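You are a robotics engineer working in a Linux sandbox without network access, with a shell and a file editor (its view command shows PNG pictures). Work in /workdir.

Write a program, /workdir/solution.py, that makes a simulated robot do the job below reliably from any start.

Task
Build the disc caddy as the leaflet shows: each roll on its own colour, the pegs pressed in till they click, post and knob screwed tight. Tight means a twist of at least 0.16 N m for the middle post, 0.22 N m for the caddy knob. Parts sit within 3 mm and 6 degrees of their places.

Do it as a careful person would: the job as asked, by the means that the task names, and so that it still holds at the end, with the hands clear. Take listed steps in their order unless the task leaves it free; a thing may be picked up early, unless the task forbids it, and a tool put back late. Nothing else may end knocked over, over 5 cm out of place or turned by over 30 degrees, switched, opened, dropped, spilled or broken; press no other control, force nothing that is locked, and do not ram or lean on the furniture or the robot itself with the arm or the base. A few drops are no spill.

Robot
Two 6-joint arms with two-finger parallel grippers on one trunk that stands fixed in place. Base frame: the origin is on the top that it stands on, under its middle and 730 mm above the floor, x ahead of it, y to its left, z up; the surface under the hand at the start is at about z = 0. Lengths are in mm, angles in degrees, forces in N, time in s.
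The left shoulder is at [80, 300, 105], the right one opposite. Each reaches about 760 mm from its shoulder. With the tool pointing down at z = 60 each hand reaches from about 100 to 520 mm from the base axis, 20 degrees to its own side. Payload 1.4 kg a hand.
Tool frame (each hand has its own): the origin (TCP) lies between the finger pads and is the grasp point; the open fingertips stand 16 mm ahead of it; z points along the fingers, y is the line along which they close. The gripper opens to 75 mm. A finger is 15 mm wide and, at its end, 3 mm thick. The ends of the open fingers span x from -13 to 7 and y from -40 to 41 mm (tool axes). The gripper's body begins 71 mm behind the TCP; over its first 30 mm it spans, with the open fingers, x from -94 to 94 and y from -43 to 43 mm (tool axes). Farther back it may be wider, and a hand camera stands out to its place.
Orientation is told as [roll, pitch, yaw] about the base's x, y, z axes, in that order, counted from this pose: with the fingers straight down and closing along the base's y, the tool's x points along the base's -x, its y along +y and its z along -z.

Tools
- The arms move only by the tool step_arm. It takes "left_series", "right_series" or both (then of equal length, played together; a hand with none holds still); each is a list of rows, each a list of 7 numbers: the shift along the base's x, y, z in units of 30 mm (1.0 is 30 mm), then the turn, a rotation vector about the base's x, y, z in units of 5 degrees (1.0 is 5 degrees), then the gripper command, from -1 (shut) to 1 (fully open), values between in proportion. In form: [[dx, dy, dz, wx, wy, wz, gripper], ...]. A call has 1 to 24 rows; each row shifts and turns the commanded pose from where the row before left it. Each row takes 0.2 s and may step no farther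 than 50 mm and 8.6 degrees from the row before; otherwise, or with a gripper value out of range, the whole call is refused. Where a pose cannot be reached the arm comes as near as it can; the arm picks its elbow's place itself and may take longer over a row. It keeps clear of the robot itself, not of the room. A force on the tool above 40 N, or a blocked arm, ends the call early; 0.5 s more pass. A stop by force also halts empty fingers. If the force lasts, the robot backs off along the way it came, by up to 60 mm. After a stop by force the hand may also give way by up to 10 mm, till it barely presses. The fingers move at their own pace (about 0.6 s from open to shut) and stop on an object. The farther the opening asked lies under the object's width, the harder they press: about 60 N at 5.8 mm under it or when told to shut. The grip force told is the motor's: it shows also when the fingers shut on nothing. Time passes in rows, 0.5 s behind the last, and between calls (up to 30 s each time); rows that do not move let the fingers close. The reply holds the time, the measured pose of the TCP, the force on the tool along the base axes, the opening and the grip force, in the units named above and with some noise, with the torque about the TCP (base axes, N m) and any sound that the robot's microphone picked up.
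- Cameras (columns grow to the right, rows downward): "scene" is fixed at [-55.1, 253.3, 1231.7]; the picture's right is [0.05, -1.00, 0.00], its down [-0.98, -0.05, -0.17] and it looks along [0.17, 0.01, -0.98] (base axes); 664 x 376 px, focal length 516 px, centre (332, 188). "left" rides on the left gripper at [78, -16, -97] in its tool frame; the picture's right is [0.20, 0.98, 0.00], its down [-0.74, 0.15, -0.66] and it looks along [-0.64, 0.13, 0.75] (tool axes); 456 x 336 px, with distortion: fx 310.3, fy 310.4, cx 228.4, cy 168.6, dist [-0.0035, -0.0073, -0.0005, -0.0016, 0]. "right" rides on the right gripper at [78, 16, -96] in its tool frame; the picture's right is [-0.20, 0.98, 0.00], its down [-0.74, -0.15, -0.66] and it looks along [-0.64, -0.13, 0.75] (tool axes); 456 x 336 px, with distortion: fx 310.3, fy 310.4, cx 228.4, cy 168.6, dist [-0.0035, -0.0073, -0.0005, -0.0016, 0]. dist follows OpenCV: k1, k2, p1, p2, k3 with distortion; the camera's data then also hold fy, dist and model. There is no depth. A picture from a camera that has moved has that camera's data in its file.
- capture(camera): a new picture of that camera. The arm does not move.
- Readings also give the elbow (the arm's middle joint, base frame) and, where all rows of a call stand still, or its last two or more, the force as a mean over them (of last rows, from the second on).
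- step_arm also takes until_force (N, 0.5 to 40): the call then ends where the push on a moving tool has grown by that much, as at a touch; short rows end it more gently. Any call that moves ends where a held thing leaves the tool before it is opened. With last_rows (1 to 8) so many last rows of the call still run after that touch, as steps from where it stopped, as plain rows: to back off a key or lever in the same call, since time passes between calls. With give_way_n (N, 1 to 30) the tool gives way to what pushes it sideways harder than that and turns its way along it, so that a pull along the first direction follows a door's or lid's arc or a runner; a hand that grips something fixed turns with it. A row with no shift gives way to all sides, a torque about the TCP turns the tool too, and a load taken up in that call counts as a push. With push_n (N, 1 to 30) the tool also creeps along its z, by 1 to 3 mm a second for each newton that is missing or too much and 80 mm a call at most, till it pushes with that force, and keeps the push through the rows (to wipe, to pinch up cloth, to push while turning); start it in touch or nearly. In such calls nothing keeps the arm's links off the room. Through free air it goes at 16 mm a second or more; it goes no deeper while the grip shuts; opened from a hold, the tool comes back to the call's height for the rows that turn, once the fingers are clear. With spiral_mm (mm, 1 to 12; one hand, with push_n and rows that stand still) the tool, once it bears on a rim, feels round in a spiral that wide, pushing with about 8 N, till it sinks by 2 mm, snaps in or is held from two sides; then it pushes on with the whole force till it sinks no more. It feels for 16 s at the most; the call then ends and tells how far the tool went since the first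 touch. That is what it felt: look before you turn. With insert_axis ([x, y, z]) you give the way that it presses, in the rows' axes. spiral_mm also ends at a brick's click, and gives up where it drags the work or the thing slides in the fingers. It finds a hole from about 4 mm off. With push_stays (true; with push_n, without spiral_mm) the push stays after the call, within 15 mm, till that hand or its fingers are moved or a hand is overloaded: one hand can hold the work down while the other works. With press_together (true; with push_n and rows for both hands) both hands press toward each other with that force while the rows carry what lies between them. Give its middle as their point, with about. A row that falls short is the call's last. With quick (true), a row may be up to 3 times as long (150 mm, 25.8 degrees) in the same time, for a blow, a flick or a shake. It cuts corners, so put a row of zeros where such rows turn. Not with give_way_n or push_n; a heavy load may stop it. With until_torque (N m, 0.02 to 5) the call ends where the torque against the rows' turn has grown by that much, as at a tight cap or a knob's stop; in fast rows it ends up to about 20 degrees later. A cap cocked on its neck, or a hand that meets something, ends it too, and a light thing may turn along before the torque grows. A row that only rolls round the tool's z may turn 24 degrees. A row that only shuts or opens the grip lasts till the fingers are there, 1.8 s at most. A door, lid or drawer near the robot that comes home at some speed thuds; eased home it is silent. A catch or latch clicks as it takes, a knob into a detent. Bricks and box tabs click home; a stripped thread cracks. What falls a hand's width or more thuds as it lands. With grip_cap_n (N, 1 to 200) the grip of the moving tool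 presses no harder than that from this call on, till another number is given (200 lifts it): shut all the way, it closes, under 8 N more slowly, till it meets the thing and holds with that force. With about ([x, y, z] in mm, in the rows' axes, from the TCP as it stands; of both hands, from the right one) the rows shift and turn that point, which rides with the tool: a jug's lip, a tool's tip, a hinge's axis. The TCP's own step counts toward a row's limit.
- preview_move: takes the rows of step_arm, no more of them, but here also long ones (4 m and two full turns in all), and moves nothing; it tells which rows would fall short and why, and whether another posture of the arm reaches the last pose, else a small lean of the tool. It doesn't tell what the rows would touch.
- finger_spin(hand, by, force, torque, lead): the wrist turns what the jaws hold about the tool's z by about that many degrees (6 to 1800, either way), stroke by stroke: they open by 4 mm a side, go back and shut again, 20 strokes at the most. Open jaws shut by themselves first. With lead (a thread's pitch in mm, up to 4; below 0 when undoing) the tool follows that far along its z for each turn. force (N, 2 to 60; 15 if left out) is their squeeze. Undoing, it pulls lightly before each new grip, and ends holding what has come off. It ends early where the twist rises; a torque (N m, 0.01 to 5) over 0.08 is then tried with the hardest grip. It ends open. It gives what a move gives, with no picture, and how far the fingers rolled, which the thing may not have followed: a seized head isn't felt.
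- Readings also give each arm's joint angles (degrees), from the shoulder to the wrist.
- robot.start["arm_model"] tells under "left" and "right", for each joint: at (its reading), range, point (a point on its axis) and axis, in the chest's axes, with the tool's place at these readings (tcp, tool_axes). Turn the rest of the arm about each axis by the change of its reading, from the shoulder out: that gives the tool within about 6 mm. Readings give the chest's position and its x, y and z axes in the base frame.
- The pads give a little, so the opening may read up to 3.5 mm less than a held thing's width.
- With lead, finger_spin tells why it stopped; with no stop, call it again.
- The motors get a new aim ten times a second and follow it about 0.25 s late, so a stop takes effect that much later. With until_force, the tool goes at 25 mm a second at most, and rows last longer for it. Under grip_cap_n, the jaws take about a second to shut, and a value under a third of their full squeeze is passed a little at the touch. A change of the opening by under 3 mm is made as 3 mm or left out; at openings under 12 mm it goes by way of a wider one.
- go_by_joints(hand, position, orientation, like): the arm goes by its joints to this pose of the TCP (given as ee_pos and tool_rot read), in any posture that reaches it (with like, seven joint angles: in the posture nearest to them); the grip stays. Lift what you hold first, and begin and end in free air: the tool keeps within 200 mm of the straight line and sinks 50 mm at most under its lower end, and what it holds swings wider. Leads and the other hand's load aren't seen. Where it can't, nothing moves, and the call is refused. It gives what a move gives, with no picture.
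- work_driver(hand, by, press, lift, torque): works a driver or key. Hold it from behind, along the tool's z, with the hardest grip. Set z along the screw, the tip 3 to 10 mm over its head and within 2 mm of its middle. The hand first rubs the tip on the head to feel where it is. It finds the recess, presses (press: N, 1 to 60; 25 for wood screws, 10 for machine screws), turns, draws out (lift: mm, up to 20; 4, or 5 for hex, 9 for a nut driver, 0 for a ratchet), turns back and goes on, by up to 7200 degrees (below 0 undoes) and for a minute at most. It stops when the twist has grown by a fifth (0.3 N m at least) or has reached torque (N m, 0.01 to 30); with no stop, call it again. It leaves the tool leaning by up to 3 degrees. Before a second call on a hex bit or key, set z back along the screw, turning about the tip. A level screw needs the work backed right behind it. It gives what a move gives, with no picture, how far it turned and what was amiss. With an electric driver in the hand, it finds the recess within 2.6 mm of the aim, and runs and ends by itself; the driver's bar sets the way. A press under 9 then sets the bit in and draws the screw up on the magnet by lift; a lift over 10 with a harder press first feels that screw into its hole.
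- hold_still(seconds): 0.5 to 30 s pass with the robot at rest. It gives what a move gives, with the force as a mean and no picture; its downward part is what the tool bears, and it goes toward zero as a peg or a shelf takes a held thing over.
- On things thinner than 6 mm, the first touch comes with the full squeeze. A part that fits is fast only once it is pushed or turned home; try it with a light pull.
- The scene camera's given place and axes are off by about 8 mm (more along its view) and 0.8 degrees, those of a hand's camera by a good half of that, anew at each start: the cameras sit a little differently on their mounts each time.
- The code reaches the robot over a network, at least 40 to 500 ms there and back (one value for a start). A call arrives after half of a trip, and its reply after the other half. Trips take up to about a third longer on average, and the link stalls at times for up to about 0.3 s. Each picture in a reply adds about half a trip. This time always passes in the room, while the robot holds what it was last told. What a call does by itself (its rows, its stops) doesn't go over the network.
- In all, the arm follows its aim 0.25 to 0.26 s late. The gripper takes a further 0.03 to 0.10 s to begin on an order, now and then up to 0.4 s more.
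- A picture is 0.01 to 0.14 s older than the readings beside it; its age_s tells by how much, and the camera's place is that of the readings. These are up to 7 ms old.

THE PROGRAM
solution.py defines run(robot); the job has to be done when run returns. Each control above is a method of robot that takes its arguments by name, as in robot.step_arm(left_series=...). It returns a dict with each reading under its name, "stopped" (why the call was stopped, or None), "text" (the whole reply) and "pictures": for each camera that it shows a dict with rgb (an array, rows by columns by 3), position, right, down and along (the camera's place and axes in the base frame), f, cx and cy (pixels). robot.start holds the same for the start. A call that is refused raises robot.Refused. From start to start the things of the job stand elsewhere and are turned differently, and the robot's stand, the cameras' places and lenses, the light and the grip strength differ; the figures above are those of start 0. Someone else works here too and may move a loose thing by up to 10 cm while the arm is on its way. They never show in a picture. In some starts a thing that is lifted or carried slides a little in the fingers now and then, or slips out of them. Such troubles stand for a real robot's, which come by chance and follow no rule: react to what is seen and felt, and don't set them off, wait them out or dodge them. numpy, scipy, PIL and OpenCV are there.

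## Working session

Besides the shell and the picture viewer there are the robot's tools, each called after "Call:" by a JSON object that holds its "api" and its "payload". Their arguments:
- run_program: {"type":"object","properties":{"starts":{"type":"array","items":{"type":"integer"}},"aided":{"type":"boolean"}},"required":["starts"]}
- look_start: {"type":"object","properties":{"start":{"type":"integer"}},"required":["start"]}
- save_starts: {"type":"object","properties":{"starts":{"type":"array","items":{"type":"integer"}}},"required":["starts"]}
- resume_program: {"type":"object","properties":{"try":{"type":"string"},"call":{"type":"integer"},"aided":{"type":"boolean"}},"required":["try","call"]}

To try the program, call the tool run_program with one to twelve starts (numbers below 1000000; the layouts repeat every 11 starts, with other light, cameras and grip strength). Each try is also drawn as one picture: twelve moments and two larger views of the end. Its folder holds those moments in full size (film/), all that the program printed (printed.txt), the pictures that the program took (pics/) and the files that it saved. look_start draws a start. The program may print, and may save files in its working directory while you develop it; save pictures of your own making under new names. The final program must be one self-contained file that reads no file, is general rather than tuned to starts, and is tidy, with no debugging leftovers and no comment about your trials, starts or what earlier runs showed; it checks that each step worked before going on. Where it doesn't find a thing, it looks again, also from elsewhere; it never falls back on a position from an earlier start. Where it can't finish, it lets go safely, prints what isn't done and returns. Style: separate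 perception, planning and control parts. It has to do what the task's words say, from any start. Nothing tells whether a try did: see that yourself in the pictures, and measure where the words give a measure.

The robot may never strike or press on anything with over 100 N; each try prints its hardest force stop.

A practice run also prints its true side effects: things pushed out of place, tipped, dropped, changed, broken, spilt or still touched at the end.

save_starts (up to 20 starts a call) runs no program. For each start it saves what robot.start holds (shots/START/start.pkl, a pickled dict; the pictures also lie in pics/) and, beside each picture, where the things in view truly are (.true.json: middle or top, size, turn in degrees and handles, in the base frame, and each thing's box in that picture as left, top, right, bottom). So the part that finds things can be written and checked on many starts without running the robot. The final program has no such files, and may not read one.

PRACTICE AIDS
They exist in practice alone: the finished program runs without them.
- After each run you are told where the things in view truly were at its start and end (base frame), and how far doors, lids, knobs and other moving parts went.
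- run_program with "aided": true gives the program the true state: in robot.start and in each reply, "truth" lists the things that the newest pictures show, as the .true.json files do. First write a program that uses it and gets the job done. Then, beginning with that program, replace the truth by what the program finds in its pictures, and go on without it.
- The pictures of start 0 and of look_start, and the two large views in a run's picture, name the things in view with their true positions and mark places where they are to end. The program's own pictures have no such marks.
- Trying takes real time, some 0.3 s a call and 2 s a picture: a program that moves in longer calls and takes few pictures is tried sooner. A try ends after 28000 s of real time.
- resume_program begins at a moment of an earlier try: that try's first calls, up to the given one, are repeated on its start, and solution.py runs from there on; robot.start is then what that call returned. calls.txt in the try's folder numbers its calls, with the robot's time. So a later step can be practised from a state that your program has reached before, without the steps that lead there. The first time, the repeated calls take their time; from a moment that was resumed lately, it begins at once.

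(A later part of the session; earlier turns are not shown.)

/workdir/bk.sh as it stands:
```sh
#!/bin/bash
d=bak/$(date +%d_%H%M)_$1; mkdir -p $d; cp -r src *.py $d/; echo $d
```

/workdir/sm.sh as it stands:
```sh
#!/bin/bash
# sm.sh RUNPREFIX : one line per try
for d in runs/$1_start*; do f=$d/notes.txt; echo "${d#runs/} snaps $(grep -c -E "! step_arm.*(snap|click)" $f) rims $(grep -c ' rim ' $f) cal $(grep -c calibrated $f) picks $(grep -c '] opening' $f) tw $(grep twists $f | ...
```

Call:
{"api": "run_program", "payload": {"starts": [96,107,108,109,110,111,112,113,114,115,116,117]}}

```text
start 96: the program ran to its end; ended at 2135 s after 2278 calls; force stops 0; side effects: none; picture: runs/061_start96/film.png
truly, at the start (base frame, mm): caddy base middle [283.0, 153.0, 18.0], turned -83.0 degrees; disc roll middle [295.0, -97.0, 24.0], turned 89.0 degrees; disc roll middle [106.0, 83.0, 24.0], turned 96.0 degrees; disc roll middle [264.0, -15.0, 24.0], turned 115.0 degrees; disc roll middle [159.0, -103.0, 24.0], turned 69.0 degrees; disc roll middle [368.0, -12.0, 24.0], turned 88.0 degrees; caddy lid middle [419.0, 441.0, 13.0], turned 86.0 degrees; brass collar middle [385.0, -79.0, 8.0], turned 109.0 degrees; guide peg middle [146.0, 507.0, 48.0], turned 112.0 degrees; guide peg middle [161.0, 470.0, 48.0], turned 112.0 degrees; guide peg middle [176.0, 433.0, 48.0], turned 112.0 degrees; guide peg middle [192.0, 396.0, 48.0], turned 112.0 degrees; guide peg middle [190.0, 525.0, 48.0], turned 112.0 degrees; guide peg middle [205.0, 488.0, 48.0], turned 112.0 degrees; guide peg middle [221.0, 451.0, 48.0], turned 112.0 degrees; guide peg middle [236.0, 414.0, 48.0], turned 112.0 degrees
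truly, at the end (base frame, mm): caddy base middle [283.0, 153.0, 18.0], turned -83.0 degrees; disc roll middle [226.0, 146.0, 46.0], turned 16.0 degrees; disc roll middle [271.0, 97.0, 46.0], turned 84.0 degrees; disc roll middle [333.0, 125.0, 46.0], turned -175.0 degrees; disc roll middle [324.0, 193.0, 46.0], turned 149.0 degrees; disc roll middle [257.0, 205.0, 46.0], turned -152.0 degrees; caddy lid middle [282.0, 153.0, 127.0], turned 30.0 degrees; brass collar middle [283.0, 154.0, 148.0], turned 116.0 degrees; guide peg middle [328.0, 229.0, 64.0], turned 79.0 degrees; guide peg middle [224.0, 220.0, 65.0], turned 56.0 degrees; guide peg middle [369.0, 134.0, 64.0], turned 22.0 degrees; guide peg middle [268.0, 241.0, 64.0], turned 38.0 degrees; guide peg middle [346.0, 91.0, 65.0], turned 49.0 degrees; middle post middle [283.0, 153.0, 94.0], turned 172.0 degrees; caddy knob middle [283.0, 153.0, 175.0], turned 179.0 degrees; blossom disc middle [229.0, -387.0, 35.0], turned -90.0 degrees
Trouble: the white roll is not where it was
The caddy is built.

start 107: the program ran to its end; ended at 1250 s after 897 calls; force stops 0; side effects: none; picture: runs/061_start107/film.png
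truly, at the start (base frame, mm): caddy base middle [283.0, 153.0, 18.0], turned -83.0 degrees; disc roll middle [295.0, -97.0, 24.0], turned 89.0 degrees; disc roll middle [106.0, 83.0, 24.0], turned 96.0 degrees; disc roll middle [264.0, -15.0, 24.0], turned 115.0 degrees; disc roll middle [159.0, -103.0, 24.0], turned 69.0 degrees; disc roll middle [368.0, -12.0, 24.0], turned 88.0 degrees; caddy lid middle [419.0, 441.0, 13.0], turned 86.0 degrees; brass collar middle [385.0, -79.0, 8.0], turned 109.0 degrees; guide peg middle [146.0, 507.0, 48.0], turned 112.0 degrees; guide peg middle [161.0, 470.0, 48.0], turned 112.0 degrees; guide peg middle [207.0, 359.0, 48.0], turned 112.0 degrees; guide peg middle [190.0, 525.0, 48.0], turned 112.0 degrees; guide peg middle [205.0, 488.0, 48.0], turned 112.0 degrees; guide peg middle [251.0, 377.0, 48.0], turned 112.0 degrees; middle post middle [316.0, -195.0, 72.0], turned 84.0 degrees; caddy knob middle [261.0, -208.0, 19.0], turned 105.0 degrees
truly, at the end (base frame, mm): caddy base middle [283.0, 153.0, 18.0], turned -83.0 degrees; disc roll middle [225.0, 145.0, 46.0], turned 15.0 degrees; disc roll middle [273.0, 96.0, 46.0], turned 110.0 degrees; disc roll middle [333.0, 125.0, 46.0], turned 105.0 degrees; disc roll middle [324.0, 193.0, 46.0], turned 153.0 degrees; disc roll middle [257.0, 206.0, 46.0], turned -153.0 degrees; caddy lid middle [282.0, 153.0, 127.0], turned 34.0 degrees; brass collar middle [282.0, 154.0, 148.0], turned 111.0 degrees; guide peg middle [328.0, 229.0, 64.0], turned 73.0 degrees; guide peg middle [224.0, 220.0, 65.0], turned 53.0 degrees; guide peg middle [201.0, 118.0, 64.0], turned 0.0 degrees; guide peg middle [291.0, 65.0, 64.0], turned -11.0 degrees; guide peg middle [369.0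, 134.0, 64.0], turned 11.0 degrees; guide peg middle [361.0, 194.0, 64.0], turned 113.0 degrees; guide peg middle [268.0, 240.0, 65.0], turned 39.0 degrees; guide peg middle [195.0, 166.0, 64.0], turned 3.0 degrees
The caddy is built.

start 108: the program ran to its end; ended at 1482 s after 1033 calls; force stops 0; side effects: none; picture: runs/061_start108/film.png
truly, at the start (base frame, mm): caddy base middle [260.0, 47.0, 18.0], turned -88.0 degrees; disc roll middle [294.0, -179.0, 24.0], turned 75.0 degrees; disc roll middle [154.0, -114.0, 24.0], turned 102.0 degrees; disc roll middle [291.0, -107.0, 24.0], turned 88.0 degrees; disc roll middle [168.0, -195.0, 24.0], turned 83.0 degrees; disc roll middle [396.0, -104.0, 24.0], turned 94.0 degrees; caddy lid middle [482.0, 301.0, 13.0], turned 99.0 degrees; brass collar middle [375.0, -166.0, 8.0], turned 85.0 degrees; guide peg middle [200.0, 376.0, 48.0], turned 74.0 degrees; guide peg middle [189.0, 338.0, 48.0], turned 74.0 degrees; guide peg middle [177.0, 299.0, 48.0], turned 74.0 degrees; guide peg middle [166.0, 261.0, 48.0], turned 74.0 degrees; guide peg middle [155.0, 222.0, 48.0], turned 74.0 degrees; guide peg middle [246.0, 362.0, 48.0], turned 74.0 degrees; guide peg middle [235.0, 324.0, 48.0], turned 74.0 degrees; guide peg middle [223.0, 286.0, 48.0], turned 74.0 degrees
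truly, at the end (base frame, mm): caddy base middle [260.0, 47.0, 18.0], turned -88.0 degrees; disc roll middle [202.0, 47.0, 46.0], turned 133.0 degrees; disc roll middle [244.0, -8.0, 46.0], turned 35.0 degrees; disc roll middle [308.0, 14.0, 46.0], turned 74.0 degrees; disc roll middle [307.0, 83.0, 46.0], turned 85.0 degrees; disc roll middle [240.0, 102.0, 46.0], turned 41.0 degrees; caddy lid middle [260.0, 46.0, 127.0], turned 47.0 degrees; brass collar middle [260.0, 47.0, 148.0], turned 59.0 degrees; guide peg middle [342.0, 80.0, 64.0], turned -49.0 degrees; guide peg middle [317.0, -21.0, 64.0], turned 74.0 degrees; guide peg middle [213.0, -27.0, 64.0], turned -38.0 degrees; guide peg middle [175.0, 69.0, 64.0], turned -31.0 degrees; guide peg middle [255.0, 135.0, 64.0], turned 116.0 degrees; guide peg middle [344.0, 19.0, 64.0], turned -101.0 degrees; guide peg middle [260.0, -41.0, 64.0], turned -20.0 degrees; guide peg middle [176.0, 21.0, 64.0], turned -20.0 degrees
Trouble: the peg did not click
The caddy is built.

start 109: the program ran to its end; ended at 1562 s after 874 calls; force stops 0; side effects: none; picture: runs/061_start109/film.png
truly, at the start (base frame, mm): caddy base middle [297.0, 262.0, 18.0], turned -93.0 degrees; disc roll middle [290.0, 10.0, 24.0], turned 77.0 degrees; disc roll middle [125.0, 133.0, 24.0], turned 101.0 degrees; disc roll middle [273.0, 84.0, 24.0], turned 86.0 degrees; disc roll middle [187.0, 2.0, 24.0], turned 50.0 degrees; disc roll middle [384.0, 95.0, 24.0], turned 72.0 degrees; caddy lid middle [433.0, 531.0, 13.0], turned 90.0 degrees; brass collar middle [352.0, -2.0, 8.0], turned 79.0 degrees; guide peg middle [121.0, 588.0, 48.0], turned 108.0 degrees; guide peg middle [133.0, 550.0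, 48.0], turned 108.0 degrees; guide peg middle [146.0, 512.0, 48.0], turned 108.0 degrees; guide peg middle [158.0, 474.0, 48.0], turned 108.0 degrees; guide peg middle [167.0, 603.0, 48.0], turned 108.0 degrees; guide peg middle [179.0, 565.0, 48.0], turned 108.0 degrees; guide peg middle [191.0, 527.0, 48.0], turned 108.0 degrees; guide peg middle [204.0, 489.0, 48.0], turned 108.0 degrees
truly, at the end (base frame, mm): caddy base middle [297.0, 262.0, 18.0], turned -93.0 degrees; disc roll middle [238.0, 265.0, 46.0], turned -1.0 degrees; disc roll middle [276.0, 208.0, 46.0], turned 128.0 degrees; disc roll middle [341.0, 225.0, 46.0], turned 133.0 degrees; disc roll middle [345.0, 292.0, 46.0], turned 107.0 degrees; disc roll middle [281.0, 318.0, 46.0], turned 169.0 degrees; caddy lid middle [296.0, 262.0, 127.0], turned 48.0 degrees; brass collar middle [296.0, 262.0, 148.0], turned 115.0 degrees; guide peg middle [252.0, 338.0, 64.0], turned 41.0 degrees; guide peg middle [210.0, 243.0, 64.0], turned 7.0 degrees; guide peg middle [288.0, 174.0, 64.0], turned 15.0 degrees; guide peg middle [378.0, 227.0, 64.0], turned 58.0 degrees; guide peg middle [381.0, 288.0, 64.0], turned 79.0 degrees; guide peg middle [298.0, 350.0, 64.0], turned 48.0 degrees; guide peg middle [213.0, 291.0, 64.0], turned -17.0 degrees; guide peg middle [243.0, 192.0, 64.0], turned 21.0 degrees
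Trouble: the green roll is not where it was
The caddy is built.

start 110: the program ran to its end; ended at 1336 s after 955 calls; force stops 0; side effects: none; picture: runs/061_start110/film.png
truly, at the start (base frame, mm): caddy base middle [283.0, 427.0, 18.0], turned -92.0 degrees; disc roll middle [227.0, 147.0, 24.0], turned 96.0 degrees; disc roll middle [172.0, 244.0, 24.0], turned 96.0 degrees; disc roll middle [243.0, 248.0, 24.0], turned 85.0 degrees; disc roll middle [114.0, 126.0, 24.0], turned 86.0 degrees; disc roll middle [351.0, 251.0, 24.0], turned 100.0 degrees; caddy lid middle [321.0, 715.0, 13.0], turned 97.0 degrees; brass collar middle [365.0, 179.0, 8.0], turned 81.0 degrees; guide peg middle [72.0, 715.0, 48.0], turned 90.0 degrees; guide peg middle [72.0, 675.0, 48.0], turned 90.0 degrees; guide peg middle [72.0, 635.0, 48.0], turned 90.0 degrees; guide peg middle [72.0, 595.0, 48.0], turned 90.0 degrees; guide peg middle [72.0, 555.0, 48.0], turned 90.0 degrees; guide peg middle [120.0, 715.0, 48.0], turned 90.0 degrees; guide peg middle [120.0, 675.0, 48.0], turned 90.0 degrees; guide peg middle [120.0, 635.0, 48.0], turned 90.0 degrees
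truly, at the end (base frame, mm): caddy base middle [283.0, 427.0, 18.0], turned -92.0 degrees; disc roll middle [226.0, 428.0, 46.0], turned 126.0 degrees; disc roll middle [263.0, 372.0, 46.0], turned 121.0 degrees; disc roll middle [327.0, 390.0, 46.0], turned 104.0 degrees; disc roll middle [331.0, 458.0, 46.0], turned 160.0 degrees; disc roll middle [268.0, 482.0, 46.0], turned 176.0 degrees; caddy lid middle [283.0, 428.0, 127.0], turned 68.0 degrees; brass collar middle [283.0, 427.0, 148.0], turned 139.0 degrees; guide peg middle [334.0, 355.0, 64.0], turned 97.0 degrees; guide peg middle [231.0, 356.0, 64.0], turned 11.0 degrees; guide peg middle [199.0, 455.0, 64.0], turned 52.0 degrees; guide peg middle [283.0, 515.0, 64.0], turned 67.0 degrees; guide peg middle [340.0, 494.0, 65.0], turned 20.0 degrees; guide peg middle [367.0, 454.0, 64.0], turned -95.0 degrees; guide peg middle [365.0, 393.0, 64.0], turned 16.0 degrees; guide peg middle [276.0, 339.0, 64.0], turned 16.0 degrees
Trouble: the white roll is not where it was
The caddy is built.

start 111: the program ran to its end; ended at 1466 s after 933 calls; force stops 0; side effects: none; picture: runs/061_start111/film.png
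truly, at the start (base frame, mm): caddy base middle [271.0, 271.0, 18.0], turned -95.0 degrees; disc roll middle [274.0, -3.0, 24.0], turned 86.0 degrees; disc roll middle [100.0, 146.0, 24.0], turned 88.0 degrees; disc roll middle [259.0, 116.0, 24.0], turned 91.0 degrees; disc roll middle [122.0, 42.0, 24.0], turned 100.0 degrees; disc roll middle [364.0, 59.0, 24.0], turned 64.0 degrees; caddy lid middle [434.0, 539.0, 13.0], turned 82.0 degrees; brass collar middle [376.0, -11.0, 8.0], turned 64.0 degrees; guide peg middle [171.0, 600.0, 48.0], turned 96.0 degrees; guide peg middle [175.0, 561.0, 48.0], turned 96.0 degrees; guide peg middle [179.0, 521.0, 48.0], turned 96.0 degrees; guide peg middle [183.0, 481.0, 48.0], turned 96.0 degrees; guide peg middle [187.0, 441.0, 48.0], turned 96.0 degrees; guide peg middle [219.0, 605.0, 48.0], turned 96.0 degrees; guide peg middle [223.0, 565.0, 48.0], turned 96.0 degrees; guide peg middle [227.0, 526.0, 48.0], turned 96.0 degrees
truly, at the end (base frame, mm): caddy base middle [271.0, 271.0, 18.0], turned -95.0 degrees; disc roll middle [213.0, 276.0, 46.0], turned 5.0 degrees; disc roll middle [248.0, 217.0, 46.0], turned 133.0 degrees; disc roll middle [314.0, 233.0, 46.0], turned 134.0 degrees; disc roll middle [320.0, 300.0, 46.0], turned 170.0 degrees; disc roll middle [257.0, 328.0, 46.0], turned 164.0 degrees; caddy lid middle [270.0, 271.0, 127.0], turned 43.0 degrees; brass collar middle [270.0, 271.0, 148.0], turned 104.0 degrees; guide peg middle [331.0, 336.0, 64.0], turned 92.0 degrees; guide peg middle [228.0, 349.0, 64.0], turned 47.0 degrees; guide peg middle [184.0, 255.0, 64.0], turned -20.0 degrees; guide peg middle [260.0, 184.0, 64.0], turned 11.0 degrees; guide peg middle [350.0, 234.0, 64.0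], turned 44.0 degrees; guide peg middle [356.0, 294.0, 64.0], turned 76.0 degrees; guide peg middle [275.0, 359.0, 64.0], turned 40.0 degrees; guide peg middle [188.0, 303.0, 64.0], turned -20.0 degrees
The caddy is built.

start 112: the program ran to its end; ended at 1375 s after 840 calls; force stops 0; side effects: none; picture: runs/061_start112/film.png
truly, at the start (base frame, mm): caddy base middle [322.0, 357.0, 18.0], turned -95.0 degrees; disc roll middle [296.0, 115.0, 24.0], turned 97.0 degrees; disc roll middle [134.0, 224.0, 24.0], turned 99.0 degrees; disc roll middle [214.0, 187.0, 24.0], turned 93.0 degrees; disc roll middle [107.0, 121.0, 24.0], turned 54.0 degrees; disc roll middle [320.0, 184.0, 24.0], turned 91.0 degrees; caddy lid middle [427.0, 602.0, 13.0], turned 86.0 degrees; brass collar middle [354.0, 70.0, 8.0], turned 82.0 degrees; guide peg middle [164.0, 708.0, 48.0], turned 75.0 degrees; guide peg middle [154.0, 670.0, 48.0], turned 75.0 degrees; guide peg middle [144.0, 631.0, 48.0], turned 75.0 degrees; guide peg middle [133.0, 593.0, 48.0], turned 75.0 degrees; guide peg middle [123.0, 554.0, 48.0], turned 75.0 degrees; guide peg middle [211.0, 696.0, 48.0], turned 75.0 degrees; guide peg middle [200.0, 657.0, 48.0], turned 75.0 degrees; guide peg middle [190.0, 619.0, 48.0], turned 75.0 degrees
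truly, at the end (base frame, mm): caddy base middle [322.0, 357.0, 18.0], turned -95.0 degrees; disc roll middle [265.0, 363.0, 46.0], turned -90.0 degrees; disc roll middle [299.0, 305.0, 46.0], turned -22.0 degrees; disc roll middle [366.0, 319.0, 46.0], turned 162.0 degrees; disc roll middle [373.0, 387.0, 46.0], turned 127.0 degrees; disc roll middle [310.0, 414.0, 46.0], turned 133.0 degrees; caddy lid middle [322.0, 358.0, 127.0], turned 58.0 degrees; brass collar middle [322.0, 357.0, 148.0], turned 134.0 degrees; guide peg middle [407.0, 380.0, 64.0], turned 109.0 degrees; guide peg middle [370.0, 283.0, 64.0], turned -8.0 degrees; guide peg middle [267.0, 288.0, 64.0], turned -7.0 degrees; guide peg middle [240.0, 389.0, 64.0], turned 25.0 degrees; guide peg middle [327.0, 445.0, 64.0], turned -4.0 degrees; guide peg middle [311.0, 269.0, 64.0], turned -9.0 degrees; guide peg middle [235.0, 341.0, 64.0], turned 52.0 degrees; guide peg middle [280.0, 434.0, 64.0], turned 32.0 degrees
The caddy is built.

start 113: the program ran to its end; ended at 1503 s after 883 calls; force stops 0; side effects: none; picture: runs/061_start113/film.png
truly, at the start (base frame, mm): caddy base middle [297.0, 276.0, 18.0], turned -91.0 degrees; disc roll middle [321.0, 17.0, 24.0], turned 86.0 degrees; disc roll middle [115.0, 109.0, 24.0], turned 126.0 degrees; disc roll middle [290.0, 112.0, 24.0], turned 83.0 degrees; disc roll middle [209.0, 62.0, 24.0], turned 102.0 degrees; disc roll middle [372.0, 121.0, 24.0], turned 73.0 degrees; caddy lid middle [401.0, 532.0, 13.0], turned 95.0 degrees; brass collar middle [393.0, 35.0, 8.0], turned 101.0 degrees; guide peg middle [146.0, 588.0, 48.0], turned 95.0 degrees; guide peg middle [149.0, 548.0, 48.0], turned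 95.0 degrees; guide peg middle [153.0, 508.0, 48.0], turned 95.0 degrees; guide peg middle [156.0, 468.0, 48.0], turned 95.0 degrees; guide peg middle [160.0, 429.0, 48.0], turned 95.0 degrees; guide peg middle [194.0, 592.0, 48.0], turned 95.0 degrees; guide peg middle [197.0, 552.0, 48.0], turned 95.0 degrees; guide peg middle [201.0, 512.0, 48.0], turned 95.0 degrees
truly, at the end (base frame, mm): caddy base middle [296.0, 276.0, 18.0], turned -91.0 degrees; disc roll middle [239.0, 277.0, 46.0], turned 8.0 degrees; disc roll middle [277.0, 220.0, 46.0], turned 133.0 degrees; disc roll middle [341.0, 242.0, 46.0], turned 127.0 degrees; disc roll middle [344.0, 309.0, 46.0], turned 164.0 degrees; disc roll middle [280.0, 332.0, 46.0], turned 168.0 degrees; caddy lid middle [296.0, 276.0, 127.0], turned 53.0 degrees; brass collar middle [296.0, 276.0, 148.0], turned 134.0 degrees; guide peg middle [349.0, 205.0, 64.0], turned 39.0 degrees; guide peg middle [245.0, 204.0, 64.0], turned 32.0 degrees; guide peg middle [212.0, 302.0, 64.0], turned 54.0 degrees; guide peg middle [295.0, 364.0, 65.0], turned 41.0 degrees; guide peg middle [380.0, 304.0, 64.0], turned 58.0 degrees; guide peg middle [379.0, 244.0, 64.0], turned 35.0 degrees; guide peg middle [291.0, 188.0, 64.0], turned 8.0 degrees; guide peg middle [211.0, 254.0, 64.0], turned 17.0 degrees
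The caddy is built.

start 114: the program ran to its end; ended at 1597 s after 955 calls; force stops 0; side effects: none; picture: runs/061_start114/film.png
truly, at the start (base frame, mm): caddy base middle [318.0, 265.0, 18.0], turned -88.0 degrees; disc roll middle [307.0, -5.0, 24.0], turned 89.0 degrees; disc roll middle [124.0, 135.0, 24.0], turned 84.0 degrees; disc roll middle [205.0, 107.0, 24.0], turned 104.0 degrees; disc roll middle [221.0, -4.0, 24.0], turned 100.0 degrees; disc roll middle [295.0, 74.0, 24.0], turned 96.0 degrees; caddy lid middle [432.0, 516.0, 13.0], turned 93.0 degrees; brass collar middle [397.0, 6.0, 8.0], turned 122.0 degrees; guide peg middle [171.0, 592.0, 48.0], turned 66.0 degrees; guide peg middle [155.0, 556.0, 48.0], turned 66.0 degrees; guide peg middle [138.0, 519.0, 48.0], turned 66.0 degrees; guide peg middle [122.0, 483.0, 48.0], turned 66.0 degrees; guide peg middle [105.0, 447.0, 48.0], turned 66.0 degrees; guide peg middle [215.0, 573.0, 48.0], turned 66.0 degrees; guide peg middle [199.0, 536.0, 48.0], turned 66.0 degrees; guide peg middle [182.0, 500.0, 48.0], turned 66.0 degrees
truly, at the end (base frame, mm): caddy base middle [317.0, 265.0, 18.0], turned -88.0 degrees; disc roll middle [260.0, 263.0, 46.0], turned 15.0 degrees; disc roll middle [302.0, 209.0, 46.0], turned 122.0 degrees; disc roll middle [367.0, 232.0, 46.0], turned 87.0 degrees; disc roll middle [364.0, 300.0, 46.0], turned 161.0 degrees; disc roll middle [298.0, 320.0, 46.0], turned -148.0 degrees; caddy lid middle [318.0, 265.0, 127.0], turned 53.0 degrees; brass collar middle [318.0, 265.0, 148.0], turned 151.0 degrees; guide peg middle [399.0, 298.0, 64.0], turned 26.0 degrees; guide peg middle [374.0, 197.0, 64.0], turned -27.0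 degrees; guide peg middle [271.0, 190.0, 64.0], turned -39.0 degrees; guide peg middle [232.0, 286.0, 64.0], turned -76.0 degrees; guide peg middle [311.0, 353.0, 64.0], turned -37.0 degrees; guide peg middle [401.0, 238.0, 64.0], turned 10.0 degrees; guide peg middle [318.0, 177.0, 64.0], turned -24.0 degrees; guide peg middle [234.0, 238.0, 64.0], turned -20.0 degrees
The caddy is built.

start 115: the program ran to its end; ended at 1385 s after 1009 calls; force stops 1, the hardest at 40 N; side effects: none; picture: runs/061_start115/film.png
truly, at the start (base frame, mm): caddy base middle [298.0, 257.0, 18.0], turned -81.0 degrees; disc roll middle [337.0, -38.0, 24.0], turned 119.0 degrees; disc roll middle [122.0, 160.0, 24.0], turned 117.0 degrees; disc roll middle [252.0, 74.0, 24.0], turned 88.0 degrees; disc roll middle [156.0, 62.0, 24.0], turned 56.0 degrees; disc roll middle [370.0, 69.0, 24.0], turned 111.0 degrees; caddy lid middle [414.0, 531.0, 13.0], turned 82.0 degrees; guide peg middle [184.0, 581.0, 48.0], turned 58.0 degrees; guide peg middle [163.0, 548.0, 48.0], turned 58.0 degrees; guide peg middle [141.0, 514.0, 48.0], turned 58.0 degrees; guide peg middle [98.0, 447.0, 48.0], turned 58.0 degrees; caddy knob middle [176.0, -55.0, 19.0], turned 89.0 degrees; blossom disc middle [381.0, -288.0, 35.0], turned -90.0 degrees; blossom disc middle [343.0, -288.0, 35.0], turned -90.0 degrees; blossom disc middle [305.0, -288.0, 35.0], turned -90.0 degrees; blossom rack middle [305.0, -288.0, 12.0], turned -90.0 degrees
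truly, at the end (base frame, mm): caddy base middle [298.0, 257.0, 18.0], turned -81.0 degrees; disc roll middle [240.0, 248.0, 46.0], turned 39.0 degrees; disc roll middle [350.0, 231.0, 46.0], turned 153.0 degrees; disc roll middle [339.0, 298.0, 46.0], turned 126.0 degrees; disc roll middle [271.0, 309.0, 46.0], turned -136.0 degrees; caddy lid middle [298.0, 257.0, 127.0], turned 40.0 degrees; brass collar middle [297.0, 257.0, 148.0], turned 102.0 degrees; guide peg middle [375.0, 299.0, 64.0], turned 12.0 degrees; guide peg middle [210.0, 268.0, 64.0], turned -69.0 degrees; guide peg middle [281.0, 344.0, 64.0], turned -38.0 degrees; guide peg middle [384.0, 239.0, 64.0], turned -37.0 degrees; guide peg middle [238.0, 322.0, 64.0], turned -1.0 degrees; middle post middle [298.0, 257.0, 94.0], turned 173.0 degrees; caddy knob middle [298.0, 257.0, 175.0], turned 170.0 degrees; peg block middle [160.0, 502.0, 9.0], turned -122.0 degrees; tree foot middle [305.0, -478.0, 16.0], turned -90.0 degrees
Trouble: the post is not where it was
Trouble: the post is not where it was
Trouble: the post is not where it was
The caddy is built.

start 116: the program ran to its end; ended at 1781 s after 1061 calls; force stops 0; side effects: none; picture: runs/061_start116/film.png
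truly, at the start (base frame, mm): caddy base middle [248.0, 312.0, 18.0], turned -97.0 degrees; disc roll middle [270.0, 44.0, 24.0], turned 84.0 degrees; disc roll middle [156.0, 136.0, 24.0], turned 78.0 degrees; disc roll middle [254.0, 148.0, 24.0], turned 94.0 degrees; disc roll middle [190.0, 52.0, 24.0], turned 84.0 degrees; disc roll middle [374.0, 140.0, 24.0], turned 101.0 degrees; caddy lid middle [385.0, 576.0, 13.0], turned 86.0 degrees; brass collar middle [352.0, 52.0, 8.0], turned 107.0 degrees; guide peg middle [95.0, 658.0, 48.0], turned 104.0 degrees; guide peg middle [105.0, 619.0, 48.0], turned 104.0 degrees; guide peg middle [114.0, 581.0, 48.0], turned 104.0 degrees; guide peg middle [124.0, 542.0, 48.0], turned 104.0 degrees; guide peg middle [134.0, 503.0, 48.0], turned 104.0 degrees; guide peg middle [141.0, 670.0, 48.0], turned 104.0 degrees; guide peg middle [151.0, 631.0, 48.0], turned 104.0 degrees; guide peg middle [161.0, 592.0, 48.0], turned 104.0 degrees
truly, at the end (base frame, mm): caddy base middle [248.0, 312.0, 18.0], turned -97.0 degrees; disc roll middle [191.0, 320.0, 46.0], turned -103.0 degrees; disc roll middle [223.0, 259.0, 46.0], turned 64.0 degrees; disc roll middle [291.0, 273.0, 46.0], turned 130.0 degrees; disc roll middle [298.0, 339.0, 46.0], turned 155.0 degrees; disc roll middle [237.0, 368.0, 46.0], turned -171.0 degrees; caddy lid middle [249.0, 312.0, 127.0], turned 49.0 degrees; brass collar middle [248.0, 312.0, 148.0], turned 162.0 degrees; guide peg middle [293.0, 236.0, 64.0], turned -71.0 degrees; guide peg middle [190.0, 245.0, 64.0], turned 30.0 degrees; guide peg middle [167.0, 347.0, 64.0], turned 86.0 degrees; guide peg middle [256.0, 400.0, 64.0], turned 85.0 degrees; guide peg middle [311.0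, 374.0, 64.0], turned 49.0 degrees; guide peg middle [334.0, 332.0, 64.0], turned -73.0 degrees; guide peg middle [327.0, 272.0, 64.0], turned 39.0 degrees; guide peg middle [234.0, 225.0, 64.0], turned 7.0 degrees
Trouble: the green roll is not where it was
The caddy is built.

start 117: the program ran to its end; ended at 1292 s after 932 calls; force stops 0; side effects: none; picture: runs/061_start117/film.png
truly, at the start (base frame, mm): caddy base middle [281.0, 265.0, 18.0], turned -92.0 degrees; disc roll middle [305.0, 21.0, 24.0], turned 81.0 degrees; disc roll middle [94.0, 136.0, 24.0], turned 126.0 degrees; disc roll middle [303.0, 98.0, 24.0], turned 82.0 degrees; disc roll middle [195.0, -8.0, 24.0], turned 98.0 degrees; disc roll middle [392.0, 84.0, 24.0], turned 108.0 degrees; caddy lid middle [406.0, 522.0, 13.0], turned 89.0 degrees; brass collar middle [399.0, 4.0, 8.0], turned 110.0 degrees; guide peg middle [208.0, 626.0, 48.0], turned 69.0 degrees; guide peg middle [194.0, 589.0, 48.0], turned 69.0 degrees; guide peg middle [180.0, 552.0, 48.0], turned 69.0 degrees; guide peg middle [165.0, 514.0, 48.0], turned 69.0 degrees; guide peg middle [151.0, 477.0, 48.0], turned 69.0 degrees; guide peg middle [253.0, 609.0, 48.0], turned 69.0 degrees; guide peg middle [239.0, 572.0, 48.0], turned 69.0 degrees; guide peg middle [224.0, 534.0, 48.0], turned 69.0 degrees
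truly, at the end (base frame, mm): caddy base middle [281.0, 265.0, 18.0], turned -92.0 degrees; disc roll middle [222.0, 267.0, 46.0], turned -1.0 degrees; disc roll middle [260.0, 212.0, 46.0], turned 172.0 degrees; disc roll middle [326.0, 230.0, 46.0], turned 127.0 degrees; disc roll middle [329.0, 299.0, 46.0], turned 169.0 degrees; disc roll middle [264.0, 322.0, 46.0], turned -152.0 degrees; caddy lid middle [281.0, 265.0, 127.0], turned 47.0 degrees; brass collar middle [281.0, 265.0, 148.0], turned 149.0 degrees; guide peg middle [365.0, 293.0, 64.0], turned 82.0 degrees; guide peg middle [333.0, 194.0, 65.0], turned 2.0 degrees; guide peg middle [229.0, 194.0, 64.0], turned -31.0 degrees; guide peg middle [197.0, 293.0, 64.0], turned 35.0 degrees; guide peg middle [281.0, 354.0, 65.0], turned 13.0 degrees; guide peg middle [363.0, 232.0, 64.0], turned 52.0 degrees; guide peg middle [274.0, 177.0, 65.0], turned -21.0 degrees; guide peg middle [195.0, 244.0, 64.0], turned 69.0 degrees
The caddy is built.
```

```bash
cd /workdir && ./bk.sh w12a; ./sm.sh 061; echo; grep -v -E "settle|  ! preview" runs/061_start115/notes.txt | sed -n 1,70p | cut -c1-220
```

```text
bak/29_1521_w12a
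061_start107 snaps 10 rims 0 cal 1 picks 19 tw 0.43 0.44  z -0.01 0.11 0 
061_start108 snaps 10 rims 1 cal 2 picks 21 tw 0.48 0.43  z 0.34 0.28 0 [424 p85 t642] TROUBLE the peg did not click 
061_start109 snaps 10 rims 1 cal 1 picks 19 tw 0.53 0.46  z -0.1 0.21 0 [264 p48 t495] TROUBLE the green roll is not where it was 
061_start110 snaps 10 rims 3 cal 1 picks 19 tw 0.49 0.48  z 0.13 -0.62 0 [361 p48 t443] TROUBLE the white roll is not where it was 
061_start111 snaps 10 rims 1 cal 1 picks 19 tw 0.39 0.45  z 0.17 0.45 0 
061_start112 snaps 10 rims 1 cal 1 picks 19 tw 0.45 0.45  z -0.2 -0.53 0 
061_start113 snaps 10 rims 2 cal 1 picks 19 tw 0.41 0.43  z -0.05 -0.21 0 
061_start114 snaps 10 rims 3 cal 1 picks 19 tw 0.41 0.45  z 0.59 -0.25 0 
061_start115 snaps 10 rims 5 cal 1 picks 19 tw 0.48 0.49  z 0.71 0.1 0 [54 p20 t98] TROUBLE the post is not where it was [70 p25 t118] TROUBLE the post is not where it was [87 p30 t138] TROUBLE the post is not where it was 
061_start116 snaps 10 rims 2 cal 1 picks 19 tw 0.37 0.46  z -0.19 -0.07 0 [316 p48 t552] TROUBLE the green roll is not where it was 
061_start117 snaps 10 rims 1 cal 1 picks 19 tw 0.43 0.46  z 0.38 0.18 0 
061_start96 snaps 10 rims 5 cal 2 picks 20 tw 0.52 0.51  z 0.61 -0.44 0 [299 p57 t532] TROUBLE the white roll is not where it was 

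[26 p10 t43] base [320. 265.   0.] 0.6876266734527786
[47 p18 t71] calibrated left 8 [ 0.09 -0.27 -1.5  -1.26 -2.2  -0.18  0.03  0.23 -0.06 -0.31 -0.05  0.24] [305.32 251.72   0.1 ] [1.   1.47 2.82 1.05 2.67 2.08 1.56 2.71]
[47 p18 t71] search green roll [(162.0, 58.0, 0.0, 0.73), (260.0, 62.0, 0.0, 0.13)]
[47 p18 t71] search blue roll [(375.0, 60.0, 0.0, 0.74), (340.0, 48.0, 0.0, 0.19)]
[47 p18 t71] search pink roll [(342.0, -50.0, 0.0, 0.69), (308.0, -28.0, 0.0, 0.24)]
[47 p18 t71] search white roll [(130.0, 155.0, 0.0, 0.8), (450.0, -298.0, 0.0, 0.22)]
[47 p18 t71] search yellow roll [(258.0, 65.0, 0.0, 0.8), (230.0, 78.0, 0.0, 0.29)]
[47 p18 t71] search post [(445.0, -88.0, 0.0, 0.49), (178.0, -58.0, 0.0, 0.24)]
[47 p18 t71] search lid [(422.0, 522.0, 0.0, 0.74), (348.0, -302.0, 0.0, 0.26)]
[47 p18 t71] search collar [(440.0, 75.0, 0.0, 0.32), (450.0, -105.0, 0.0, 0.15)]
[47 p18 t71] search knob [(180.0, -62.0, 0.0, 0.62), (245.0, -205.0, 0.0, 0.33)]
[47 p18 t71] rack [173.75 501.25   0.  ] 58.00000000000001 0.4660170078277588
[47 p18 t71] walls 746.0 -1975.0
[47 p18 t71] ===== post
[48 p18 t71] grip post 32 37
[51 p19 t96] locate post [-3.94  3.35  1.48] 0.99 141 0.71
[54 p20 t98] locate post [-0.92  0.96  0.  ] 0.32 31 0.0
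[54 p20 t98] TROUBLE the post is not where it was
[63 p23 t110] search post [(439.0, -84.0, 0.0, 0.5), (466.0, -97.0, 0.0, 0.27)]
[64 p23 t110] grip post 32 37
[67 p24 t115] locate post [3.07 0.2  1.17] 0.96 133 0.71
[70 p25 t118] locate post [-0.63  0.8  -0.03] 0.27 25 0.0
[70 p25 t118] TROUBLE the post is not where it was
[80 p28 t130] search post [(439.0, -84.0, 0.0, 0.49), (467.0, -96.0, 0.0, 0.23)]
[81 p28 t130] grip post 32 37
[84 p29 t135] locate post [ 1.83 -0.15  1.57] 0.98 137 0.73
[87 p30 t138] locate post [-1.77  0.57  0.5 ] 0.25 24 0.0
[87 p30 t138] TROUBLE the post is not where it was
[98 p33 t152] search post [(441.0, -84.0, 0.0, 0.48), (468.0, -97.0, 0.0, 0.22)]
[99 p33 t152] grip post 32 37
[102 p34 t157] locate post [0.51 0.46 1.28] 0.95 133 0.73
[105 p35 t160] locate post [2.29 2.05 0.8 ] 0.9 80 0.0
[107 p36 t164] locate post [-2.87  1.09  2.27] 0.97 258 0.56
[107 p36 t164] grasp miss 7.647750851675931 [-0.31 -0.01  0.12]
[111 p37 t167] locate post [-1.98 -1.87  2.7 ] 0.95 258 0.51
[111 p37 t167] grasp miss 2.059496186988527 [ 0.01 -0.07 -0.02]
[113 p37 t169] opening 27.0 57.7 held [39.51 -0.25 75.04]
[116 p37 t170] first stroke 78.86577593557709 -101.13422406442291
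[116 p37 t170] bring post 1 twist 60
[120 p38 t178] held post [ 0.17  0.33 -0.07  0.38 -0.12 -0.03] 0.89 200 [-0.    0.34 -0.07  0.29 -0.71 -0.02] 0.88 198
[120 p38 t178] base [-1.7   3.   -0.01  0.15  0.03 -0.01] 0.7 96
[122 p39 t180] held post [ 0.26  0.39 -0.26  0.34  0.02 -0.02] 0.89 200 [ 0.26  0.39 -0.29  0.34 -0.04 -0.02] 0.89 200
[122 p39 t180] base [ 0.49 -0.04 -0.34  0.36  0.1   0.3 ] 0.73 243
[130 p39 t187] aligned 0.8 [-0.18 -0.23 17.82]
[131 p39 t188] down 9 [-0.31 -0.73 12.78] [ 3.  -2.3  4. ]
[132 p39 t189] down 1 [ 0.2  -0.33 12.35] [-1.6 -3.4 11.8]
[132 p39 t189] rim [ 0.2  -0.33 12.35]
[135 p40 t191] held post [ 0.43  0.49 -0.41  0.24  0.12 -0.02] 0.88 198 [ 0.49  0.49 -0.41  0.27  0.28 -0.02] 0.9 202
[135 p40 t191] base [-0.49 -1.17 -0.32  0.39  0.1  -0.28] 0.71 237
[139 p40 t195] aligned 0.9 [-0.04  0.43 19.07]
[140 p40 t196] down 9 [-0.28  0.64  9.16] [0.7 0.8 0.1]
[141 p40 t198] down 1 [ 0.89 -0.06  5.18] [ 0.3 -0.4  4.3]
[142 p40 t205] started [-0.58 -4.1   4.96] [-2.9 -0.9 -0.2]
[151 p40 t206] strokes 94.15541688558346 -115.84458311441654 [ 0.  0. -1.]
[156 p41 t217] base [-1.46 -3.07 -0.66 -0.06  0.47 -0.17] 0.87 477
[156 p41 t217] seated post [-0.12 -0.34  5.06  0.08 -0.08  0.  ] 0.94 197
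[158 p42 t219] base [ 0.2  -0.21 -0.7  -0.05  0.5   0.02] 0.88 512
[158 p42 t219] seated post [-0.27 -0.65  5.13 -0.09 -0.03 -0.  ] 0.91 232
[163 p42 t233] stroke 0 False False -210 [-0.07 -0.08  0.13] [ 0.6  2.7 -1. ] 27.4
[171 p42 t253] stroke 1 False False -209 [ 0.01 -0.1   0.1 ] [ 3.5 -0.1 -0.1] 27.4
[180 p42 t273] stroke 2 False False -210 [0.01 0.26 0.1 ] [5.1 1.3 0.3] 27.4
[184 p43 t281] base [ 0.23  0.84 -0.29 -0.12  0.37  0.25] 0.89 520
[184 p43 t281] seated post [-0.06 -0.31  2.54 -0.06 -0.01 -0.  ] 0.9 233
[188 p43 t293] stroke 3 False False -210 [-0.05  0.08  0.06] [ 0.7  1.8 -2. ] 27.3
[196 p43 t314] stroke 4 False False -210 [0.   0.04 0.1 ] [ 3.7 -0.1  0.6] 27.4
[205 p43 t334] stroke 5 False False -209 [-0.12 -0.16  0.06] [ 1.9  0.4 -0.5] 27.3
[209 p44 t342] base [-0.32 -0.25 -0.6  -0.08  0.47 -0.09] 0.88 517
[209 p44 t342] seated post [ 0.   -0.23  0.39 -0.03 -0.06  0.  ] 0.92 240
[214 p44 t349]   ! step_arm ['stopped in row 8 (left hand): the torque grew by the amount asked; the commanded pose is now the measured one']
[214 p44 t349] stroke 6 False True -51 [-0.12 -0.12 -0.2 ] [1.4 1.6 1.5] 27.4
```

```bash
cd /workdir && grep -n -B45 -A45 "did not click" runs/061_start108/notes.txt | grep -v -E "settle|  ! preview" | cut -c1-220; echo; awk '{print $3}' runs/061_start96/notes.txt | head -3; grep -c "preview" runs/061_start96/calls.txt; grep -E "=====|TROUBLE" runs/061_start96/notes.txt
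```

```text
324-[382 p80 t590] aligned 0.4 [ 0.3  -0.24 15.37]
325-[383 p80 t592] down 3 [-0.88 -0.8   7.02] [ 5.4 -5.6  5.9]
326-[385 p80 t594] press [ 0.    0.1  -3.3  -0.    0.22 -0.21] [-1.8  1.1  7.2] False
327-[386 p80 t596] press [-0.2  -0.5  -4.9  -0.09  0.4  -0.21] [ 1.4 -1.1 14.4] False
328-[386 p80 t596] pressed [-1.81 -0.57  2.23] None
329-[388 p80 t598]   ! step_arm ['heard: snap']
330-[388 p80 t598] press [-0.6  -1.   -6.9   0.09  0.49 -0.11] [-3.6  1.2 14.5] True
331-[388 p80 t598] pressed [-1.93 -0.1  -3.26] True
332-[390 p80 t601] CHECKPOINT 7 call 390
337-[394 p80 t601] grip peg 0 36
338-[394 p80 t601] ===== peg
343-[398 p80 t601] grip peg 0 36
344-[402 p81 t610] rack [ 2.05  2.71 -1.24  0.85  1.21  0.19] 0.97 293
345-[402 p81 t610] in rack [ 0.14  0.03  0.02  0.08  0.04 -0.  ] 0.95 42
346-[405 p82 t615] rack [-0.52 -1.73 -1.49  0.53  0.56 -0.4 ] 0.97 169
347-[405 p82 t615] in rack [-0.02 -0.05 -0.    0.03  0.02  0.  ] 0.96 48
348-[407 p83 t617] rack [-0.02 -0.67 -1.7   0.77  0.61  0.09] 0.96 281
349-[407 p83 t617] in rack [ 0.04  0.25  0.02  0.09  0.13 -0.  ] 0.99 67
350-[407 p83 t617] grasp miss 1.0886420050115695 [-0.03  0.24  0.05]
355-[411 p83 t622] opening 10.4 57.3 held [-1.05  0.06 72.91]
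356-[412 p83 t623] bring peg 37 twist -110
357-[416 p84 t633] held peg [ 0.23  0.58 -1.11 -0.21 -0.04  0.  ] 0.98 40 [-1.08  0.54  0.1  -0.29 -3.68 -0.  ] 1.0 41
358-[416 p84 t633] base [ 1.48 -2.72  1.2  -0.69  0.73  0.39] 0.8 968
359-[418 p85 t635] held peg [ 1.29  0.25 -1.13 -0.08  0.36 -0.  ] 0.7 30 [ 0.91 -0.02  6.4   0.02 -2.64 -0.  ] 0.91 41
360-[418 p85 t635] base [-0.28  0.6   1.04 -0.77  0.9  -0.08] 0.76 932
364-[420 p85 t637] aligned 1.8 [ 0.22  0.49 14.67]
365-[421 p85 t639] down 3 [-0.04  0.01  4.46] [ 0.7 -0.1  0.4]
366-[423 p85 t641] press [-3.9   0.4  -4.3   0.11  1.38 -0.09] [-0.3  0.1  6.9] False
367-[424 p85 t642] press [-4.7   0.7  -5.2   0.34  1.6   0.02] [-1.8  2.5 10.1] False
368-[424 p85 t642] pressed [-4.55  4.73 -0.08] None
369:[424 p85 t642] TROUBLE the peg did not click
370-[427 p86 t646] held search peg [-0.71  0.38 -8.04 -0.15  2.19 -0.  ] 0.85 35
371-[429 p86 t653] bring peg 35 twist -110
372-[432 p87 t656] held peg [ 0.11  0.18 -0.2  -0.09  0.02  0.  ] 0.88 36 [ 0.3   0.11 -0.74 -0.06 -0.2   0.  ] 0.9 36
373-[432 p87 t656] base [ 0.34 -0.18  1.2  -0.6   0.69  0.03] 0.82 988
374-[434 p88 t658] held peg [ 0.56  0.05 -0.35 -0.01  0.1   0.  ] 0.8 33 [ 5.37 -0.38  7.57  0.14  2.81  0.  ] 0.82 41
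375-[434 p88 t658] base [-0.2   0.08  1.1  -0.79  0.85 -0.02] 0.79 950
378-[435 p88 t660] aligned 1.0 [ 0.33  0.26 14.04]
379-[436 p88 t661] down 3 [-0.25 -0.02  7.91] [ 3.1 -4.4  3.3]
380-[438 p88 t663] press [-1.3  -0.2  -2.5   0.05  0.36 -0.  ] [-0.3 -0.9  7.2] False
381-[439 p88 t664] press [-2.    0.5  -5.4   0.14  0.62 -0.01] [ 0.7 -0.7 11.4] False
382-[439 p88 t664] pressed [-1.91  2.18  2.61] None
383-[441 p88 t667] press [-2.9  -0.   -4.3   0.42  0.75 -0.12] [ 0.7 -0.7 18.2] False
384-[442 p88 t668]   ! step_arm ['heard: snap']
385-[442 p88 t668] press [ -3.1    0.2  -10.2    1.05   1.28  -0.14] [-0.9 -0.9 20.2] True
386-[442 p88 t668] pressed [-3.63  4.   -5.29] True
387-[444 p88 t672] CHECKPOINT 8 call 444
393-[449 p88 t672] grip peg 8 35
394-[449 p88 t672] ===== peg
400-[454 p88 t672] grip peg 8 35
402-[459 p89 t682] rack [ 1.68 -0.45 -0.26  0.13  0.77 -0.09] 0.99 246
403-[459 p89 t682] in rack [ 0.18 -0.18  0.01  0.09  0.07 -0.  ] 0.97 35
404-[462 p90 t687] rack [ 0.7  -0.13 -0.76  0.59  0.29  0.3 ] 0.95 651
405-[462 p90 t687] in rack [0.08 0.07 0.01 0.14 0.05 0.  ] 0.9 61
406-[464 p91 t690] rack [-0.52 -0.21 -1.1   0.58  0.29 -0.01] 0.95 670
407-[464 p91 t690] in rack [ 0.09  0.05  0.    0.11 -0.02  0.  ] 0.96 74
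408-[464 p91 t690] grasp miss 0.8685544070849257 [ 0.11  0.2  -0.07]
410-[465 p91 t692] opening 10.8 56.7 held [ 7.42 -0.71 71.42]
411-[466 p91 t693] bring peg 36 twist 30
412-[470 p92 t701] held peg [-0.19  0.28 -0.63 -0.12  0.03  0.  ] 0.94 45 [-0.24  0.31 -0.43 -0.12  0.19  0.  ] 0.94 45
413-[470 p92 t701] base [-0.08  0.66  1.21 -0.09 -0.11 -0.04] 0.82 346
414-[472 p93 t703] held peg [-0.11  0.13 -0.61 -0.   -0.04 -0.  ] 0.9 43 [-0.04  0.08 -1.04  0.   -0.34  0.  ] 0.9 43

t61]
t102]
t102]
1377
[54 p18 t102] ===== post
[164 p31 t352] ===== blue roll
[189 p37 t391] ===== pink roll
[215 p43 t432] ===== yellow roll
[249 p49 t472] ===== green roll
[282 p55 t516] ===== white roll
[299 p57 t532] TROUBLE the white roll is not where it was
[1666 p81 t1180] ===== peg
[1699 p86 t1229] ===== peg
[1736 p91 t1279] ===== peg
[1788 p98 t1340] ===== peg
[1828 p103 t1390] ===== peg
[1867 p108 t1441] ===== peg
[1928 p116 t1517] ===== peg
[1968 p121 t1569] ===== peg
[2005 p126 t1619] ===== peg
[2037 p131 t1667] ===== peg
[2073 p136 t1716] ===== lid
[2103 p142 t1759] ===== collar
[2130 p148 t1797] ===== knob
```

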